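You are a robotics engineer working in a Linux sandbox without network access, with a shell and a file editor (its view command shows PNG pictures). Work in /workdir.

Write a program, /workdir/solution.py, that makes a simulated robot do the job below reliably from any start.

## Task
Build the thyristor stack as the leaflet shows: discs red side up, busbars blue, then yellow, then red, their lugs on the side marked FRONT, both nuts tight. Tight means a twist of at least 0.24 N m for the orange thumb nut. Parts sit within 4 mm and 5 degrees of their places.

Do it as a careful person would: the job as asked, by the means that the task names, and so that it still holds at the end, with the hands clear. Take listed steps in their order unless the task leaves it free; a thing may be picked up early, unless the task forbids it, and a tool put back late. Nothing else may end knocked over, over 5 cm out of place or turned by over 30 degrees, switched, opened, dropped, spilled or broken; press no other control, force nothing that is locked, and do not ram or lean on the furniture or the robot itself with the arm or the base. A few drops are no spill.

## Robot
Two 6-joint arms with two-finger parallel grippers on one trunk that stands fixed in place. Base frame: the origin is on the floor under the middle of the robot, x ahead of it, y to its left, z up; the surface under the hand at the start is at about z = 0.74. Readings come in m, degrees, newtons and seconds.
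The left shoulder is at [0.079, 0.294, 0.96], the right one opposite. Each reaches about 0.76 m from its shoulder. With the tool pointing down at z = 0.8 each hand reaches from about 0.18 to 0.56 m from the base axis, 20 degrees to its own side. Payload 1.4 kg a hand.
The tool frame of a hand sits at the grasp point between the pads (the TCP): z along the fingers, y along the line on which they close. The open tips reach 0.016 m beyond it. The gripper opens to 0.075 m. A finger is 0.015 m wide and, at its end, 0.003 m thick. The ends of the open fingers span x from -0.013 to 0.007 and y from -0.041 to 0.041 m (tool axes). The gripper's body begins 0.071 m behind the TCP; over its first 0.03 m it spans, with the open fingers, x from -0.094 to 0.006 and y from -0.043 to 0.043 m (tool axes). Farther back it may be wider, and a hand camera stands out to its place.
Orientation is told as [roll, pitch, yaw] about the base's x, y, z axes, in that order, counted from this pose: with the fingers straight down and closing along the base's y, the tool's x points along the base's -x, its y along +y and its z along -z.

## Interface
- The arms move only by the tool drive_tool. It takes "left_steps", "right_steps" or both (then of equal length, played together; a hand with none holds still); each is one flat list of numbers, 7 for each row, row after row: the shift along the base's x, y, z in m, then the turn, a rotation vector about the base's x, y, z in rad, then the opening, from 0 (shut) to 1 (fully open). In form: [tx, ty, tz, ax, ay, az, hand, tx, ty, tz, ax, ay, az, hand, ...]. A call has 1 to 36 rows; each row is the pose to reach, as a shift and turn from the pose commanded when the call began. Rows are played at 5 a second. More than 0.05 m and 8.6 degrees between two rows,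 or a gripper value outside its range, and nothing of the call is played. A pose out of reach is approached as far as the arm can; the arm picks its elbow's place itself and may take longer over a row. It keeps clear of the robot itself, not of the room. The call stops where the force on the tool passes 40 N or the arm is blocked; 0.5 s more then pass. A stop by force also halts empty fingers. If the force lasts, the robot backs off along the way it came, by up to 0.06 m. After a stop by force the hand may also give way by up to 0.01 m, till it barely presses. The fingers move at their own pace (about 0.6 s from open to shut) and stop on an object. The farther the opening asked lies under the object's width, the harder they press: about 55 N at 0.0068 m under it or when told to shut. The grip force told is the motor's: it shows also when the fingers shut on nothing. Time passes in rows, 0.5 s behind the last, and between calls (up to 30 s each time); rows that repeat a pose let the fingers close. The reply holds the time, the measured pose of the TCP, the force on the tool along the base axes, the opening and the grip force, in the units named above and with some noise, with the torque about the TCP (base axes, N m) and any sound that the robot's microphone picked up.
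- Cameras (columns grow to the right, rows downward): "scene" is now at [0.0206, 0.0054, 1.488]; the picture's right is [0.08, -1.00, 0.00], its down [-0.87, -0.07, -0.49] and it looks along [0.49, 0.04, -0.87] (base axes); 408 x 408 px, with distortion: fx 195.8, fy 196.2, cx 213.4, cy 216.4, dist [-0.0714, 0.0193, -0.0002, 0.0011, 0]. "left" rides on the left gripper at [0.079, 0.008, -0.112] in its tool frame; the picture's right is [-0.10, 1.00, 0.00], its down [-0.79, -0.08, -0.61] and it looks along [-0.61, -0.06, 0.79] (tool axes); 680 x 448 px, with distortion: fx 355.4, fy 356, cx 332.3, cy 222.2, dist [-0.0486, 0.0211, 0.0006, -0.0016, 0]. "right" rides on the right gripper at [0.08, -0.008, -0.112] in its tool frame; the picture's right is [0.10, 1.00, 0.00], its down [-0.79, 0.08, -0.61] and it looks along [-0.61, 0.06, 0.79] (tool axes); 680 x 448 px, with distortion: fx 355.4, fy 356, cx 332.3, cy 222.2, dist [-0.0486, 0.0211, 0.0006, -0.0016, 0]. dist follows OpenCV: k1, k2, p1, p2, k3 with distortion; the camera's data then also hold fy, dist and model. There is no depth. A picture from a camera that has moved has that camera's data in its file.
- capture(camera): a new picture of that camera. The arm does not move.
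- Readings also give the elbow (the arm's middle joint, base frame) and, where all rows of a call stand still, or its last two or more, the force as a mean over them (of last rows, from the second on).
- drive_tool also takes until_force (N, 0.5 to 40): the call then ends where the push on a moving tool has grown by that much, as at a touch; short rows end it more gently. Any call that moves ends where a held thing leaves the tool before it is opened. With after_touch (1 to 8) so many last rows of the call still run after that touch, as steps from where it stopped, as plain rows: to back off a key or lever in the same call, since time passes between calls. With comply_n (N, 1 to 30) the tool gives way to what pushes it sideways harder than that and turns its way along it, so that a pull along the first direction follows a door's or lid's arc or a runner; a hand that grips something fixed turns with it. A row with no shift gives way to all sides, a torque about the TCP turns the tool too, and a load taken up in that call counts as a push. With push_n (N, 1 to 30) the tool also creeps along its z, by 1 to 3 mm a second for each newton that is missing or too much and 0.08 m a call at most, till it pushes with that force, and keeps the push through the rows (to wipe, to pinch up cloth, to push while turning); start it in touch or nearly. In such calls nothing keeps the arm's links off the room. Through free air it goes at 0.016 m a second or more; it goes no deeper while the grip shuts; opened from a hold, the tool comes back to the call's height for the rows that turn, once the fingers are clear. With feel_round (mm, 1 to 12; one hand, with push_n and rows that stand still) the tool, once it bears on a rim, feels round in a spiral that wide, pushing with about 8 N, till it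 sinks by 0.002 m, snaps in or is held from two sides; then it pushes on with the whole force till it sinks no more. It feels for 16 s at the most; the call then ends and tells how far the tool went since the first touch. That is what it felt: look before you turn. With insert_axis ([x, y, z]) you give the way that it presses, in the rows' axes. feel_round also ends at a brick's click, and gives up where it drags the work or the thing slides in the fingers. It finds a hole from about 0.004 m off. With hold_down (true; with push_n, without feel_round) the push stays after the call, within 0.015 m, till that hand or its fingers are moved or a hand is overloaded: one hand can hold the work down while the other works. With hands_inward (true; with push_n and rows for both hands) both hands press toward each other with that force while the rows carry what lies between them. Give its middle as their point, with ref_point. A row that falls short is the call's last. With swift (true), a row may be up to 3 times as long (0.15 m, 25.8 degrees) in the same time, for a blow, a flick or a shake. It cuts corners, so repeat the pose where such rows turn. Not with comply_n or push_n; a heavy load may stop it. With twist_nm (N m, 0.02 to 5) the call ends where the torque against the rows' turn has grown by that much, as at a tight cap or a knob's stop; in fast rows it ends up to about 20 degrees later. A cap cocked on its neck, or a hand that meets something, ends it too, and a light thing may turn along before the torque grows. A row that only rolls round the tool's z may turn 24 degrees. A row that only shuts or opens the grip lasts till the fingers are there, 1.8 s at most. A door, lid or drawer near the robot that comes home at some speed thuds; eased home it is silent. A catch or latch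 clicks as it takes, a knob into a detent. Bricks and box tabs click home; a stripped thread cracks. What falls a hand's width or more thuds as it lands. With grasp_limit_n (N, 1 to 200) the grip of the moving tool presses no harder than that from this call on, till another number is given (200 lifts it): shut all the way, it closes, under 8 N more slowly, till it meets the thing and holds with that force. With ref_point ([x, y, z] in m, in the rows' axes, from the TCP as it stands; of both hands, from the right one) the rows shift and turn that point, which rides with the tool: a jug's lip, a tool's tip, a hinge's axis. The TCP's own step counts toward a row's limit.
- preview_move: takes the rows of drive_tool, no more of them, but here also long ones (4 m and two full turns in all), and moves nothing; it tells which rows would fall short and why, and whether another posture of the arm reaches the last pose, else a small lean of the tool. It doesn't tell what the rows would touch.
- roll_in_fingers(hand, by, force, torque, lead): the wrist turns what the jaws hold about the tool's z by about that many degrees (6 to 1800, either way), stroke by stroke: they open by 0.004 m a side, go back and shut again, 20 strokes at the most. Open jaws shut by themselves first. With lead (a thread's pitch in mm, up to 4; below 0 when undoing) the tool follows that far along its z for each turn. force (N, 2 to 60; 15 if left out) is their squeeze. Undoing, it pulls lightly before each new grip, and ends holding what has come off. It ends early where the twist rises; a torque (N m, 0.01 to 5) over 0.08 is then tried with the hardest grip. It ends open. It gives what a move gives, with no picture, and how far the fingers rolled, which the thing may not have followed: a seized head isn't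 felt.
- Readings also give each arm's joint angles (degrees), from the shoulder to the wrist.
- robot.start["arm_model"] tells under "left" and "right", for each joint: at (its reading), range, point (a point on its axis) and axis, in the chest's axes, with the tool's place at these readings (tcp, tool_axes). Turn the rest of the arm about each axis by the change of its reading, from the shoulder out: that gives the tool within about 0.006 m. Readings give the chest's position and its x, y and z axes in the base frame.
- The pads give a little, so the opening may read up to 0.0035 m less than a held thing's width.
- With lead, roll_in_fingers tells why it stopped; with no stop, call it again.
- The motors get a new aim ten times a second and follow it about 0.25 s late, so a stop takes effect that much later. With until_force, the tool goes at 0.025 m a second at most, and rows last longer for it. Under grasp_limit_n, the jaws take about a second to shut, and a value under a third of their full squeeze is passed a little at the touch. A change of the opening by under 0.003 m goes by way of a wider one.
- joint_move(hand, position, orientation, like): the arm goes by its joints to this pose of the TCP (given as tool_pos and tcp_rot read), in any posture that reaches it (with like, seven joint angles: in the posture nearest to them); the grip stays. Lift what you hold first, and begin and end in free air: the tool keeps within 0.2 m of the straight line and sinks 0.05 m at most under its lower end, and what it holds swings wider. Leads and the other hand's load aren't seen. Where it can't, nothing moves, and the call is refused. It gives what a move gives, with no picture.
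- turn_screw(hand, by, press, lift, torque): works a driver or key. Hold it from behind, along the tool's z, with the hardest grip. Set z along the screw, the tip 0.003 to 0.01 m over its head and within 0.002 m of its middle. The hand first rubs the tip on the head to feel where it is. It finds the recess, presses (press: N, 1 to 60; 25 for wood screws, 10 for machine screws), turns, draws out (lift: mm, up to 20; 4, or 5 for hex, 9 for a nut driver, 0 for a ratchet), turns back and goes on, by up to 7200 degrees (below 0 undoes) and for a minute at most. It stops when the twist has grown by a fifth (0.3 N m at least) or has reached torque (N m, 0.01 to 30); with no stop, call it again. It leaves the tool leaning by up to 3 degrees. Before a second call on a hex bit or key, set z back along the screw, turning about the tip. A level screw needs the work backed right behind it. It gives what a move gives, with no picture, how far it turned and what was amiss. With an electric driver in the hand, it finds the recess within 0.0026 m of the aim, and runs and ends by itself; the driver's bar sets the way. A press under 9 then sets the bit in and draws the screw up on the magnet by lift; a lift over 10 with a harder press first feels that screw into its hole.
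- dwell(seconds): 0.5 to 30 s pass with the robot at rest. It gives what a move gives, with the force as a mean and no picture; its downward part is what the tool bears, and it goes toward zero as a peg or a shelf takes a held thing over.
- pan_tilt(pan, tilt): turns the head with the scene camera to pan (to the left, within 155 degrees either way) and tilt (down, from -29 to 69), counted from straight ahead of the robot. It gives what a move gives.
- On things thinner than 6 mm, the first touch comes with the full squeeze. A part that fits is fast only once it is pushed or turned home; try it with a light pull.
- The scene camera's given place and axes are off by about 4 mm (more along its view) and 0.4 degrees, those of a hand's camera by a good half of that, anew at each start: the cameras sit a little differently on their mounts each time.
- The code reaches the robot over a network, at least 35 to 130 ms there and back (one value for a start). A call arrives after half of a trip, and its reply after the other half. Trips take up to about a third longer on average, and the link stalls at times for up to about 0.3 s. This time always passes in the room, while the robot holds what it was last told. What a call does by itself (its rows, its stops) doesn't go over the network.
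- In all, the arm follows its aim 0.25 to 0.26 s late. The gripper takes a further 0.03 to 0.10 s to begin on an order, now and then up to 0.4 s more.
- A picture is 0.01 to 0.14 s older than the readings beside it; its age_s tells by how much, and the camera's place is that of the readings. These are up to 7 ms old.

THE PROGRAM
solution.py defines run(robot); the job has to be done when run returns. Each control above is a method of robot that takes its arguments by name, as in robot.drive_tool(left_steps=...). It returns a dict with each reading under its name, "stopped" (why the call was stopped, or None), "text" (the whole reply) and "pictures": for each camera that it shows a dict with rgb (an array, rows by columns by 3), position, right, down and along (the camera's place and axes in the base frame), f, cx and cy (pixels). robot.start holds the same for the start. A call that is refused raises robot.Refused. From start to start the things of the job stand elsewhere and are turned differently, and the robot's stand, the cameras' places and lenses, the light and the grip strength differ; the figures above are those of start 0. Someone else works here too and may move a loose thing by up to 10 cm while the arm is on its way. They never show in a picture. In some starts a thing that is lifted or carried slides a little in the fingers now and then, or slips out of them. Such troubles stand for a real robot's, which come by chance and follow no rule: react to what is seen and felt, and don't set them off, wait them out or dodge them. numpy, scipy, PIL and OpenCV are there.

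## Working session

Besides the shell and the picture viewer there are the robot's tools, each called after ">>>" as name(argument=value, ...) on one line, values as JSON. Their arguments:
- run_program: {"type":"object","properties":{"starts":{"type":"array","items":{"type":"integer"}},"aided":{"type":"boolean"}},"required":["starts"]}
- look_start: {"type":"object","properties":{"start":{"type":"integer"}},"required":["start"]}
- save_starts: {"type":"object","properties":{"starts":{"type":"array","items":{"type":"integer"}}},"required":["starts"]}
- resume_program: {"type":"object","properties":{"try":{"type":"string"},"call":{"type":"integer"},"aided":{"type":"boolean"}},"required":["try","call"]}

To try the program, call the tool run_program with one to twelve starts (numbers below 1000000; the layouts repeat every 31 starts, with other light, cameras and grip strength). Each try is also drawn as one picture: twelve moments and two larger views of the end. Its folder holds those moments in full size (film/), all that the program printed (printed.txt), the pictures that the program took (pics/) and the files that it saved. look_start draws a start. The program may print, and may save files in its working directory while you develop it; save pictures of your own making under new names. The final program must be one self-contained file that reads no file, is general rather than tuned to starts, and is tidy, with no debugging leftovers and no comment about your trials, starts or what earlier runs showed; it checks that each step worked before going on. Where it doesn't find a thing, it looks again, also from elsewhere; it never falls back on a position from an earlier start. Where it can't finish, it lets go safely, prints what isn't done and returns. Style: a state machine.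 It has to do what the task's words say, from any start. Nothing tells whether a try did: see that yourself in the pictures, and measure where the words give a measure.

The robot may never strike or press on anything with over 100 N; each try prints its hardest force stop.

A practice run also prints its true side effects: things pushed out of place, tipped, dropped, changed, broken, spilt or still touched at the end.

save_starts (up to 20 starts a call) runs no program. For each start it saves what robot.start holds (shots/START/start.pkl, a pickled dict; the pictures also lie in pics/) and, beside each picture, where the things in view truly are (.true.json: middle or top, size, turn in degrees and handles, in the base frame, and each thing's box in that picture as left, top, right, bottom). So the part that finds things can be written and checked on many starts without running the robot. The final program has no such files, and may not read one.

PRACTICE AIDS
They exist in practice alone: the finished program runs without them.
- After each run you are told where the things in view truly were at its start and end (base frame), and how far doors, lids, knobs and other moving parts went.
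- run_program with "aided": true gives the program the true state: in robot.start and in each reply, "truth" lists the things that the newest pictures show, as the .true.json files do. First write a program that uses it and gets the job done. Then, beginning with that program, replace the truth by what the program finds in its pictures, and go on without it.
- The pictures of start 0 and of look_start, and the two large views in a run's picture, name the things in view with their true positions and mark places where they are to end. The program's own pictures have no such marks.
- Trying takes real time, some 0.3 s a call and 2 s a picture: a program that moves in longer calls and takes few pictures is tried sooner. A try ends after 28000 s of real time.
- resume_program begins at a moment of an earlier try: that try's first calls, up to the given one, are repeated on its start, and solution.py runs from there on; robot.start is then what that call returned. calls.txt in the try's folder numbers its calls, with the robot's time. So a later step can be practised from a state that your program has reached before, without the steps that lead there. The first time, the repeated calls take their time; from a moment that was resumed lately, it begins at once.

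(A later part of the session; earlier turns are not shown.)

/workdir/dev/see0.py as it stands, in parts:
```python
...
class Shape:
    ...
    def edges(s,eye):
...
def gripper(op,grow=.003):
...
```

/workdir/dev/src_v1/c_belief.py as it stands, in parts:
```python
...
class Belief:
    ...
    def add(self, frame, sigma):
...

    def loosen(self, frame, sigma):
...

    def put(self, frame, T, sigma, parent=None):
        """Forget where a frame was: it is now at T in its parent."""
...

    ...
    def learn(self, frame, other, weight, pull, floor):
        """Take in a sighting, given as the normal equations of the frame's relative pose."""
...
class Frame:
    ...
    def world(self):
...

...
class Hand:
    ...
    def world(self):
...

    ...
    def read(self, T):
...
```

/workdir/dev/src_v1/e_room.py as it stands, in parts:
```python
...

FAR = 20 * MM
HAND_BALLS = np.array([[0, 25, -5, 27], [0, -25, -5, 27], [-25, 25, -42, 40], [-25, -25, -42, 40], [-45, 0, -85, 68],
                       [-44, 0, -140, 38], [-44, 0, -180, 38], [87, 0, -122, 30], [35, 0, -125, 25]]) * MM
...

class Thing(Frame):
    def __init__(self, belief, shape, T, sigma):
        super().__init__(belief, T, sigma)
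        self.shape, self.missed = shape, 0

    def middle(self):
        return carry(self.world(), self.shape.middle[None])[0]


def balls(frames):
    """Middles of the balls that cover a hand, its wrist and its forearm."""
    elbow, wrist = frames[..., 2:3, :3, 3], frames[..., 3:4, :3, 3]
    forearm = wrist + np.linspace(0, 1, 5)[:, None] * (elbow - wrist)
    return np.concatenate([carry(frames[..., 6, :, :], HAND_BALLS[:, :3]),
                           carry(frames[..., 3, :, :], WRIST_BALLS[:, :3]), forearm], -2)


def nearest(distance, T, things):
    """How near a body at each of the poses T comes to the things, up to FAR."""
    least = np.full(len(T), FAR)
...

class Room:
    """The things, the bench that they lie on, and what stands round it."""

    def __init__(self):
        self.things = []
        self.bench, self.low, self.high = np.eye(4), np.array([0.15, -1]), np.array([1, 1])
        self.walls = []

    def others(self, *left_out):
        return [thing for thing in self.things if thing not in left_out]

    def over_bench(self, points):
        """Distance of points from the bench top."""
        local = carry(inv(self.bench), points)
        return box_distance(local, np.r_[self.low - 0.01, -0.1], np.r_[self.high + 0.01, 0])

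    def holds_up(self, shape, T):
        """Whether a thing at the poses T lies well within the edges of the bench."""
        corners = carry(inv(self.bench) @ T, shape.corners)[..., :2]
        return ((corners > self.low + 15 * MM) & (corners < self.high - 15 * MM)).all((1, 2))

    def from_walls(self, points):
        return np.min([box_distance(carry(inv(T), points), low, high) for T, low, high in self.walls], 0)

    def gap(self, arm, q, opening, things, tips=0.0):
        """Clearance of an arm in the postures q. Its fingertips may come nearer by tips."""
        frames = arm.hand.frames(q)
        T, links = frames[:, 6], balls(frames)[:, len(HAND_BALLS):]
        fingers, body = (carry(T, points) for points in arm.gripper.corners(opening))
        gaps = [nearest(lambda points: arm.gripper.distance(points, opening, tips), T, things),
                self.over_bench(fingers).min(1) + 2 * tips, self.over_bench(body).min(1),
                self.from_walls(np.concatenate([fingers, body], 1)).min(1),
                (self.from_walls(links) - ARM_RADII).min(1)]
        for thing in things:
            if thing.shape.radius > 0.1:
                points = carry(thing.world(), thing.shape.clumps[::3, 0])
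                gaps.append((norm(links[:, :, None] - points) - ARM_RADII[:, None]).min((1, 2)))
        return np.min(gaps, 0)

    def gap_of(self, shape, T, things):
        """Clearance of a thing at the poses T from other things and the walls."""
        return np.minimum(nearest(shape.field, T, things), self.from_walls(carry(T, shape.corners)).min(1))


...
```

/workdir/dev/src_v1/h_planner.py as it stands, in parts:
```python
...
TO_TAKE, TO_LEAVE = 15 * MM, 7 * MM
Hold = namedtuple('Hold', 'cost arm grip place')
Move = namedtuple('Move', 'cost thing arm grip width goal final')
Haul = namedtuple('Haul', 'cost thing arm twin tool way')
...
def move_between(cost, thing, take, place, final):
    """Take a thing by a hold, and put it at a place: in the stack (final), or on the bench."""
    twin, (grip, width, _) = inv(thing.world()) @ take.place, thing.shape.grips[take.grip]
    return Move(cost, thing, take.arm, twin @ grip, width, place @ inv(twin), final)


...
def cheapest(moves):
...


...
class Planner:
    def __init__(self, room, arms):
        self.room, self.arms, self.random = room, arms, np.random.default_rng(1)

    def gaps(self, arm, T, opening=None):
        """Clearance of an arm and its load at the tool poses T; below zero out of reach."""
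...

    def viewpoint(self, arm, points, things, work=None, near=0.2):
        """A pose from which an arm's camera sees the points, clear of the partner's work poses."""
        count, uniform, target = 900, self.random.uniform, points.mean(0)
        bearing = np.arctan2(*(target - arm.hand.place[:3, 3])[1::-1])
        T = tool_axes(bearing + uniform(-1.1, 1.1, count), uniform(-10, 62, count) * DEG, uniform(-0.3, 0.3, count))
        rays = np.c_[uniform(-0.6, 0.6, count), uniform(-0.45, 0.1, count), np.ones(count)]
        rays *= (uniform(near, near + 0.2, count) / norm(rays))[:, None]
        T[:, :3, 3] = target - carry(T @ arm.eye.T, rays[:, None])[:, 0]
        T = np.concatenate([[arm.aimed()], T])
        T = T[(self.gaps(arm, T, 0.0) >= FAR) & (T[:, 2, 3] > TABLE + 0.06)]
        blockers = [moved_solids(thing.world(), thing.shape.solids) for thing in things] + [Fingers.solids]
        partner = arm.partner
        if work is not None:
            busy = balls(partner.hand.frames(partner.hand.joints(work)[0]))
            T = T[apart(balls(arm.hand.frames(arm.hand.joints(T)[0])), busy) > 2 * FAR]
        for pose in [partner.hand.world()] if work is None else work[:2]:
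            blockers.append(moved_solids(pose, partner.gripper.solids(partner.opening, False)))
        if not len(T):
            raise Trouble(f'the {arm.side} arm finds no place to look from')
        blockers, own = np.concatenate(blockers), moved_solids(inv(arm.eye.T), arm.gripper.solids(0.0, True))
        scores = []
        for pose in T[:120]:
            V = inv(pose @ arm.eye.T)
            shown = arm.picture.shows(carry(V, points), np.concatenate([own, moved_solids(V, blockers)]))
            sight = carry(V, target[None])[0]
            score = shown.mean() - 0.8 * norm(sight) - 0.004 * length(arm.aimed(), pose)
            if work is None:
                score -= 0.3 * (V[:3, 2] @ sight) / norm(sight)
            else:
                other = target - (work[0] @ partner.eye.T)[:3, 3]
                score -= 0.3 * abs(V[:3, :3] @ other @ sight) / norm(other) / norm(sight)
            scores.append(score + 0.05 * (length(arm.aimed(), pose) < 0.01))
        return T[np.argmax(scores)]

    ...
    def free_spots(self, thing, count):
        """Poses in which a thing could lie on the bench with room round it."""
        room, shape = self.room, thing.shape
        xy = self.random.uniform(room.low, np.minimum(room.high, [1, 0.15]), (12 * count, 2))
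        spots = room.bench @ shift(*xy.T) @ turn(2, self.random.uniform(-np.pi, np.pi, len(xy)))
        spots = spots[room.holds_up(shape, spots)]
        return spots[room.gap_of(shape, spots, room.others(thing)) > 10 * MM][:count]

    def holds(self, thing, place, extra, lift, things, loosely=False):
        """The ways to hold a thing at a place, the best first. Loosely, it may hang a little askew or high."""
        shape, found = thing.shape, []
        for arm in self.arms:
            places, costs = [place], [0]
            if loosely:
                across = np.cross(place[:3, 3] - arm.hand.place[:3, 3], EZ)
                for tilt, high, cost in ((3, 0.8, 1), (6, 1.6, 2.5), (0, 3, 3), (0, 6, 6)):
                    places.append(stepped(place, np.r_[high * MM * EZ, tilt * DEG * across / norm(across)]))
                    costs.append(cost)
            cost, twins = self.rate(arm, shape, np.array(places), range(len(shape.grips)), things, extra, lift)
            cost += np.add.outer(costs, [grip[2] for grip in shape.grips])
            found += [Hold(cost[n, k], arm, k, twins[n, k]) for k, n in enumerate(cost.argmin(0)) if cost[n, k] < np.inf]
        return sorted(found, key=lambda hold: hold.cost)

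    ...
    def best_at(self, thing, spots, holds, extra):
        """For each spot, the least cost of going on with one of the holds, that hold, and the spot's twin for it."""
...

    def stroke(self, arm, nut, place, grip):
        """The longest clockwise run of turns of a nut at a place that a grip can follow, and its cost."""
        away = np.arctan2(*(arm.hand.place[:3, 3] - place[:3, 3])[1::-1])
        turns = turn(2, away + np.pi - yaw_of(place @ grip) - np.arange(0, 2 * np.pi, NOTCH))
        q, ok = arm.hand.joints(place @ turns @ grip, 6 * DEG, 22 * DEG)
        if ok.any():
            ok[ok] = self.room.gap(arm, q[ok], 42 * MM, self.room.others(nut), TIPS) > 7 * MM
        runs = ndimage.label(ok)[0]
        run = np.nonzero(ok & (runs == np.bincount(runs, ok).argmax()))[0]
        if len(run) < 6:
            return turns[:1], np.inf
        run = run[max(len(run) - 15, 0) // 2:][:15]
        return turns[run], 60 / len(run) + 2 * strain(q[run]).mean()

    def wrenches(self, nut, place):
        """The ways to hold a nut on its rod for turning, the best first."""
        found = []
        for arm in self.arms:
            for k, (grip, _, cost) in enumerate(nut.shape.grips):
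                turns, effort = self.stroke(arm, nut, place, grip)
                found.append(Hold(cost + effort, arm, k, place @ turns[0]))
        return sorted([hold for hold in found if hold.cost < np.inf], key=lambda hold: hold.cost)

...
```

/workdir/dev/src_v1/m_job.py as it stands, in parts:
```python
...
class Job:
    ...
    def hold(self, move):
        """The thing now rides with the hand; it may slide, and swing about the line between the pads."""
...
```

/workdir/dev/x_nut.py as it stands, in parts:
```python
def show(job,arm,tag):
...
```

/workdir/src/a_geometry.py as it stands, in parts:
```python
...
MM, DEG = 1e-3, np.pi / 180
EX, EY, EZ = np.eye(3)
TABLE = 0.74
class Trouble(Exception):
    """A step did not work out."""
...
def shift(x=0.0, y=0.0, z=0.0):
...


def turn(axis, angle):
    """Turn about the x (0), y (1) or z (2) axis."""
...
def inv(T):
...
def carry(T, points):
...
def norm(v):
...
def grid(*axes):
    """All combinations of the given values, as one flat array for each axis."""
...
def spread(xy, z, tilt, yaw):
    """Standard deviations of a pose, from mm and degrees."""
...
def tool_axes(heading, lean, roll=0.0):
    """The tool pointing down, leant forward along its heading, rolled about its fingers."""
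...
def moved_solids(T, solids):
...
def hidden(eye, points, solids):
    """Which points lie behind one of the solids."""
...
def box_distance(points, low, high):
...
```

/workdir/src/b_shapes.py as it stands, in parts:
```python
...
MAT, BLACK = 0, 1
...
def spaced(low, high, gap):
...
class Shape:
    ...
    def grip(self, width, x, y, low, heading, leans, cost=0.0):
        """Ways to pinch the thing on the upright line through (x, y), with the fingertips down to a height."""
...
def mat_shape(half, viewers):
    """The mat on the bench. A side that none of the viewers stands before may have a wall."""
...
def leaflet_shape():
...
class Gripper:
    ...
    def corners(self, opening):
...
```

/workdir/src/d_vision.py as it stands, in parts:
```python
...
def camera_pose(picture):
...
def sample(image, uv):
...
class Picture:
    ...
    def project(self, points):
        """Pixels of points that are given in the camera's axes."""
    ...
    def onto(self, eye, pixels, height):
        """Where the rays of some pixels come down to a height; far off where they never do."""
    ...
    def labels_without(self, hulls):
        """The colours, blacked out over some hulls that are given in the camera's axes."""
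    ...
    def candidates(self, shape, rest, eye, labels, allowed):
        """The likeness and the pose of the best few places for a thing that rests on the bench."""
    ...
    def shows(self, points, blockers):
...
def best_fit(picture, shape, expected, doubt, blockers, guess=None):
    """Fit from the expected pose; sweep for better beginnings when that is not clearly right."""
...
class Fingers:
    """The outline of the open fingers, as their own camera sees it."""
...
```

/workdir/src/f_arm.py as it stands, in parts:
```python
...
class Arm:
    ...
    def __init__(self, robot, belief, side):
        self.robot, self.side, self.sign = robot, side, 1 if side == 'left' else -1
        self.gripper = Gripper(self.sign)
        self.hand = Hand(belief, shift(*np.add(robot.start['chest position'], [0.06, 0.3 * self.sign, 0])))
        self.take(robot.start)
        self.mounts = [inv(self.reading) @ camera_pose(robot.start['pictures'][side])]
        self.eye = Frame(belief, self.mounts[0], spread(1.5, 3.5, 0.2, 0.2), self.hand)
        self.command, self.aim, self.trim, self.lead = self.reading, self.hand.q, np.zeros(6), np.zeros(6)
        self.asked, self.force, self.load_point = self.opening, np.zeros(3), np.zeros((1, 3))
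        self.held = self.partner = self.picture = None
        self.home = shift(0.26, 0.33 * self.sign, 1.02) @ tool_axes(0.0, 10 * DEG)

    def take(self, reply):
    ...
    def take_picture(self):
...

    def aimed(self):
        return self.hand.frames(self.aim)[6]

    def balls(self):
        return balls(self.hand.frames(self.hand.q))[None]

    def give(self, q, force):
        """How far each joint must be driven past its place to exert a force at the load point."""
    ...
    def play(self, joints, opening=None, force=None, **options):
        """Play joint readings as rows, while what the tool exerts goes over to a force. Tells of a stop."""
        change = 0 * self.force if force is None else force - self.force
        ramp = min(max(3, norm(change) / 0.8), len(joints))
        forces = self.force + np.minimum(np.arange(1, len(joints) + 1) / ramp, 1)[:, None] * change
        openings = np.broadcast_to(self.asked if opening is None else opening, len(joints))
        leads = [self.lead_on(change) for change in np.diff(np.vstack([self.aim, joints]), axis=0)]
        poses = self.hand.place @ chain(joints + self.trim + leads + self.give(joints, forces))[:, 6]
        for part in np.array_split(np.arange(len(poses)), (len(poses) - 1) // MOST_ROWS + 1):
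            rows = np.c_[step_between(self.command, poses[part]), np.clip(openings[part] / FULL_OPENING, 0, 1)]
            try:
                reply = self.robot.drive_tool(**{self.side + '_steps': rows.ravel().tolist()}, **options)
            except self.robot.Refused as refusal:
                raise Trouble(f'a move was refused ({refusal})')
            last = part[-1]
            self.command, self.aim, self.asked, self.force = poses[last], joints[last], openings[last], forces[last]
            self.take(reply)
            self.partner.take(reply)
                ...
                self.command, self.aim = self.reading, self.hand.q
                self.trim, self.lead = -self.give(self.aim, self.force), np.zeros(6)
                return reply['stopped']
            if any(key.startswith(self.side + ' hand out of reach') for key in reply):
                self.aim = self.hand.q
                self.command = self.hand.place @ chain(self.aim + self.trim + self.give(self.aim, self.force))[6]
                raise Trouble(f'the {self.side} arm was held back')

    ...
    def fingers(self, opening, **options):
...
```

```bash
cd /workdir; grep -h STOP runs/*/printed.txt | sed 's/.*STOP//' | cut -c1-150 | sort | uniq -c | sort -rn | head; python3 - <<'E'
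def sub(f,a,b,n=1):
    s=open(f).read();assert s.count(a)>=1,(f,a);open(f,'w').write(s.replace(a,b) if n==0 else s.replace(a,b,n))
f='src/e_room.py'
s=open(f).read()
a=s.index('class Thing');b=s.index('def balls')
s=s[:a]+'''class Thing(Frame):
    """A shape at an uncertain place. One that is lost lies far below the spot where it was last known."""

    def __init__(self, belief, shape):
        super().__init__(belief, shift(0.45, 0, NOWHERE), np.zeros(6))
        self.shape, self.slack = shape, None

    def lost(self):
        return self.world()[2, 3] < 0

    def middle(self):
        return carry(self.world(), self.shape.middle[None])[0]

    def free(self, sigma):
        """Errors of a pose, less the turn that a round thing does not show."""
        return np.diag(sigma * [1, 1, 1, 1, 1, self.shape.symmetry > 0])


'''+s[b:]
a=s.index('class Room');b=s.index('    def gap(self')
s=s[:a]+'''class Room:
    """The things, the mat that they lie on, and what stands round it."""

    def __init__(self, belief, shapes, shoulders):
        self.belief, self.shoulders = belief, shoulders
        self.things = [Thing(belief, shape) for shape in shapes]
        self.mat, self.leaflet = Thing(belief, None), Thing(belief, leaflet_shape())
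        self.patches = self.unseen = np.zeros(0)

    def others(self, *left_out):
        return [thing for thing in self.things if thing not in left_out and not thing.lost()]

    def lost(self):
        return [thing for thing in self.things if thing.lost() and thing.parent is None]

    def lose(self, thing):
        self.belief.put(thing, shift(*thing.middle()[:2], NOWHERE), np.zeros(6))
        self.search_anew()

    def search_anew(self):
        """Every patch of the bench near the arms is to be seen twice more."""
        half = self.mat.shape.corners.max(0) - 25 * MM
        points = carry(self.mat.T, np.stack(grid(*[spaced(-end, end, 0.05) for end in half[:2]], [0]), 1))
        card = moved_solids(self.leaflet.T, self.leaflet.shape.solids)
        self.patches = points[self.within_reach(points, 0.8) & ~hidden(self.shoulders.mean(0), points + 0.01 * EZ, card)]
        self.unseen = np.full(len(self.patches), 2)

    def within_reach(self, points, reach):
        return norm(points[:, None, :2] - self.shoulders[:, :2]).min(1) < reach

    def inside(self, points):
        """How far points lie within the edges of the bench."""
        return (self.mat.shape.corners.max(0) - abs(carry(inv(self.mat.T), points)))[..., :2].min(-1)

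    def over_bench(self, points):
        """Distance of points from the bench top."""
        half = self.mat.shape.corners.max(0)[:2] + 8 * MM
        return box_distance(carry(inv(self.mat.T), points), np.r_[-half, -0.1], np.r_[half, 0])

    def holds_up(self, shape, T):
        """Whether a thing at the poses T lies well within the edges of the bench."""
        return self.inside(carry(T, shape.corners)).min(1) > 15 * MM

    def from_walls(self, points):
        slabs = [(thing.T @ T, low, high) for thing in (self.mat, self.leaflet) for T, low, high in thing.shape.slabs]
        return np.min([box_distance(carry(inv(T), points), low, high) for T, low, high in slabs + [TRUNK]], 0)

'''+s[b:]
s=s.replace("FAR = 20 * MM\n","FAR, NOWHERE = 20 * MM, -9.0\nTRUNK = np.eye(4), np.array([-0.3, -0.5, 0]), np.array([0.165, 0.5, 0.95])\n")
open(f,'w').write(s)

open('src/g_eyes.py','w').write('''# ---------------------------------------------------------------- finding things and keeping track of them

SIGHTING, ROUGH_SIGHTING = spread(0.2, 0.2, 0.2, 0.2), spread(2, 2, 0.6, 0.6)
CREEP, PUSH = spread(0.04, 0.03, 0.02, 0.03), spread(6, 2, 2, 5)


def convincing(fit, share=0.52, count=12):
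    return fit.count >= count and fit.share > share and fit.surprise < 30


def rectangle(points):
    """The pose and the half sizes of the least rectangle round nearly all of some points on the bench."""
    turns = turn(2, np.arange(0, 90, 0.5) * DEG)
    low, high = np.percentile(carry(inv(turns), points), [0.2, 99.8], axis=1)
    best = (high - low)[:, :2].prod(1).argmin()
    return turns[best] @ shift(*(low + high)[best] / 2), (high - low)[best, :2] / 2


class Eyes:
    def __init__(self, belief, room):
        self.belief, self.room, self.moved = belief, room, False

    def calibrate(self, arm, picture):
        """Learn how a camera sits on its hand from the open fingers."""
        fit = best_fit(picture, Fingers(arm.opening), inv(arm.eye.T), self.belief.doubt(arm.hand, arm.eye),
                       Fingers.solids)
        if convincing(fit):
            self.belief.learn(arm.hand, arm.eye, fit.weight, fit.pull, spread(0.15, 0.15, 0.1, 0.1))

    def measure_bench(self, data):
        """Find the mat and the leaflet in a picture of the head camera. Tells whether the mat is there."""
        picture, eye, room = Picture(data), camera_pose(data), self.room
        patches = ndimage.label(ndimage.binary_opening(picture.labels == MAT, np.ones((2, 2))))[0]
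        pixels = np.argwhere((patches > 0) & (np.bincount(patches.ravel())[patches] > 60))[:, ::-1]
        points = picture.onto(eye, pixels, TABLE)
        points = points[room.within_reach(points, 1.3)]
        if len(points) < 800:
            return False
        T, half = rectangle(points)
        room.mat.shape = mat_shape(half + 2 * MM, carry(inv(T), room.shoulders))
        self.belief.put(room.mat, T, spread(10, 0, 0, 1.5))
        found = picture.candidates(room.leaflet.shape, np.eye(4), eye, picture.labels,
                                   lambda points: room.inside(points) > 0.06)
        if found and found[0][0] > 0.55:
            self.belief.put(room.leaflet, found[0][1], spread(12, 0, 0, 2.5))
        room.search_anew()
        return True

    def blockers(self, arm, things):
        """The solids that may hide something from an arm's camera, in its axes."""
        hands = [moved_solids(each.hand.world(), each.gripper.solids(each.opening, each is arm))
                 for each in (arm, arm.partner)]
        solids = np.concatenate(hands + [moved_solids(thing.world(), thing.shape.solids) for thing in things])
        return moved_solids(inv(arm.eye.world()), solids)

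    def fit(self, arm, thing, slack=np.zeros((6, 1)), pinned=False):
        """Lay a thing onto the newest picture. If pinned, its place in the picture is known nearly."""
        T = inv(arm.eye.world()) @ thing.world()
        doubt = self.belief.doubt(thing, arm.eye) + slack @ slack.T
        if pinned:
            sight = inv(T)[:3, 3] / norm(T[:3, 3])
            known = np.diag([0, 0, 0, 0, 0, (5 * DEG) ** -2])
            known[:3, :3] = (np.eye(3) - np.outer(sight, sight)) / (4 * MM) ** 2
            doubt = np.linalg.solve(np.eye(6) + doubt @ known, doubt)
        return best_fit(arm.picture, thing.shape, T, doubt, self.blockers(arm, self.room.others(thing)))

    def accept(self, arm, thing, fit):
        self.belief.learn(thing, arm.eye, fit.weight, fit.pull, SIGHTING)

    def gone(self, arm, thing):
        """Whether the bare mat shows where a thing should lie."""
        T, spots = inv(arm.eye.world()) @ thing.world(), thing.shape.spots
        points = carry(T, spots[:, :3])
        facing = (spots[:, 3:6] @ T[:3, :3].T * points).sum(1) < -0.25 * norm(points)
        points = points[facing & (spots[:, 6] != MAT)]
        points = points[arm.picture.shows(points, self.blockers(arm, self.room.others(thing)))]
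        u, v = arm.picture.project(points).round().astype(int).T
        return thing.parent is None and len(points) >= 8 and (arm.picture.labels[v, u] == MAT).mean() > 0.65

    def find(self, arm, thing):
        """Look for a thing all over the newest picture, first by its colours and then by its edges."""
        room, eye, shape, before = self.room, arm.eye.world(), thing.shape, thing.T
        others = [other for other in room.others(thing) + [room.leaflet] if other.parent is not thing]
        labels = arm.picture.labels_without([carry(inv(eye) @ other.world(), hull)
                                             for other in others for hull in other.shape.hulls])

        def allowed(points):
            return (room.inside(points) > -0.03) & (norm(points - eye[:3, 3]) < 0.65)

        for rest, sigma in shape.rests:
            for likeness, T in arm.picture.candidates(shape, rest, eye, labels, allowed):
                if likeness > 0.68:
                    thing.T = T @ shape.twins[np.trace(inv(before) @ T @ shape.twins, 0, 1, 2).argmax()]
                    fit = self.fit(arm, thing, thing.free(sigma), pinned=True)
                    if convincing(fit, 0.6, 30):
                        self.belief.put(thing, thing.T, thing.free(sigma))
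                        self.accept(arm, thing, fit)
                        self.moved = True
                        return True
        thing.T = before
        return False

    def look_closer(self, arm, thing):
        """Seek a thing that was not seen at first: in its place, near it, and anywhere."""
        first, gone = self.fit(arm, thing), self.gone(arm, thing)
        if convincing(first) and not gone:
            self.accept(arm, thing, first)
            return True
        slack = thing.slack if thing.parent is not None and thing.slack is not None else thing.free(PUSH)
        fit = self.fit(arm, thing, slack)
        if convincing(fit, 0.68, 25) and not gone:
            self.belief.loosen(thing, slack)
            self.accept(arm, thing, fit)
            return True
        if thing.parent is None and (gone or first.share < 0.5 and first.count >= 30) and self.find(arm, thing):
            return True
        if gone:
            self.room.lose(thing)
        return False

    def look(self, arm):
        """Take a picture and refine the belief. Gives the things that were seen."""
        picture, room = arm.take_picture(), self.room
        V = inv(arm.eye.world())
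        shown = [thing for thing in room.others()
                 if picture.shows(carry(V @ thing.world(), thing.shape.corners), Fingers.solids).any()]
        shown.sort(key=lambda thing: np.trace(self.belief.doubt(thing, arm.eye)) / thing.shape.radius)
        seen, doubtful = [], []
        for thing in shown:
            self.belief.loosen(thing, CREEP if thing.slack is None else 0.08 * thing.slack)
            fit = self.fit(arm, thing)
            if convincing(fit) and not self.gone(arm, thing):
                self.accept(arm, thing, fit)
                seen.append(thing)
            elif fit.count >= 20:
                doubtful.append(thing)
        if seen or len(doubtful) < 2 or self.sure_of(arm):
            seen += [thing for thing in doubtful if self.look_closer(arm, thing)]
            seen += [thing for thing in room.lost() if self.find(arm, thing)]
        return seen

    def sure_of(self, arm):
        return np.trace(self.belief.doubt(arm.eye, self.room.things[0])[:3, :3]) < (6 * MM) ** 2

    def look_round(self, arm):
        """Look, and also check the edges of the mat and the leaflet, and tick off the patches that show."""
        room = self.room
        if self.look(arm):
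            for thing in (room.mat, room.leaflet):
                fit = None if thing.lost() else self.fit(arm, thing)
                if fit and convincing(fit, 0.6):
                    self.belief.learn(thing, arm.eye, fit.weight, fit.pull, ROUGH_SIGHTING)
        points = carry(inv(arm.eye.world()), room.patches + 0.025 * EZ)
        room.unseen -= arm.picture.shows(points, self.blockers(arm, room.others())) & (norm(points) < 0.55)

    def lettered(self, arm, points):
        """Whether there is print on some points of a face; None if they do not show."""
        points = carry(inv(arm.eye.world()), points)
        shown = arm.picture.shows(points, self.blockers(arm, self.room.others()))
        if shown.mean() > 0.5:
            dark, light = np.percentile(sample(arm.picture.smooth, arm.picture.project(points[shown])[None])[0, :, 0],
                                        [15, 85])
            return light + 4 > 1.2 * (dark + 4)
''')
sub('src/g_eyes.py',"slack = thing.slack if thing.parent is not None and thing.slack is not None else thing.free(PUSH)","slack = thing.free(PUSH) if thing.slack is None else thing.slack")

f='src/h_planner.py'
sub(f,"'cost thing arm grip width goal final')","'cost thing arm grip width goal final hold')")
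sub(f,"place @ inv(twin), final)","place @ inv(twin), final, take)")
sub(f,"self.room, self.arms, self.random = room, arms, np.random.default_rng(1)","self.room, self.arms, self.random, self.whim = room, arms, np.random.default_rng(1), 0.0")
sub(f,"def viewpoint(self, arm, points, things, work=None, near=0.2):","def viewpoint(self, arm, points, things, work=None, above=0.0, facing=EZ):")
sub(f,"uniform(near, near + 0.2, count)","uniform(0.2, 0.44, count)")
sub(f,"""        T = T[(self.gaps(arm, T, 0.0) >= FAR) & (T[:, 2, 3] > TABLE + 0.06)]
""","""        T = T[(T[:, 2, 3] > TABLE + 0.06) & (carry(T, np.vstack(arm.gripper.corners(0.0)))[..., 2].min(1) > TABLE + above)]
        T = T[self.gaps(arm, T, 0.0) >= FAR]
""")
sub(f,"score -= 0.3 * (V[:3, 2] @ sight) / norm(sight)","score -= 0.4 * (V[:3, :3] @ facing @ sight) / norm(sight)")
sub(f,"""        xy = self.random.uniform(room.low, np.minimum(room.high, [1, 0.15]), (12 * count, 2))
        spots = room.bench @ shift(*xy.T) @ turn(2, self.random.uniform(-np.pi, np.pi, len(xy)))
        spots = spots[room.holds_up(shape, spots)]
""","""        points = self.random.choice(room.patches, 12 * count) + self.random.uniform(-25, 25, (12 * count, 3)) * MM
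        spots = shift(*points.T[:2], TABLE) @ turn(2, self.random.uniform(-np.pi, np.pi, len(points)))
        spots = spots[room.holds_up(shape, spots) & room.within_reach(points, 0.68)]
""")
sub(f,"""            cost += np.add.outer(costs, [grip[2] for grip in shape.grips])
""","""            cost += np.add.outer(costs, [grip[2] + self.whim * self.random.random() for grip in shape.grips])
""")
sub(f,"found.append(Hold(cost + effort, arm, k, place @ turns[0]))","found.append(Hold(cost + effort + self.whim * self.random.random(), arm, k, place @ turns[0]))")
sub(f,"""    def stroke(self""","""    def put_back(self, move):
        \"\"\"A move that sets a held thing down, where one of the hands can take it again.\"\"\"
        thing, spots = move.thing, self.free_spots(move.thing, 300 if move.thing.shape.symmetry else 50)
        twin = thing.shape.grips[move.hold.grip][0] @ inv(move.grip)
        return cheapest(move._replace(cost=cost + 3 * norm(place[:3, 3] - thing.middle()), goal=place @ twin, final=False)
                        for cost, take, place in self.best_at(thing, spots, [move.hold], TO_TAKE) if cost < np.inf)

    def stroke(self""")

f='src/f_arm.py'
sub(f,"""        self.held = self.partner = self.picture = None
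        self.home = shift(0.26, 0.33 * self.sign, 1.02) @ tool_axes(0.0, 10 * DEG)
""","""        self.held = self.partner = self.home = None
        self.picture, self.gripped = Picture(robot.start['pictures'][side]), 0.0
""")
sub(f,"""                self.trim, self.lead = -self.give(self.aim, self.force), np.zeros(6)
                return reply['stopped']
""","""                self.trim, self.lead = -self.give(self.aim, self.force), np.zeros(6)
            if self.dropped():
                raise Trouble(f'the {self.held.shape.name} slipped out')
            if reply['stopped']:
                return reply['stopped']
""")
sub(f,"""    def aimed(self):""","""    def dropped(self):
        return self.held and self.opening < self.gripped - min(8 * MM, 0.7 * self.gripped + 0.3 * MM)

    def aimed(self):""")
E
```

```text
      1  stopped in row 12 (left hand): the arm was blocked; the commanded pose is now the measured one
```

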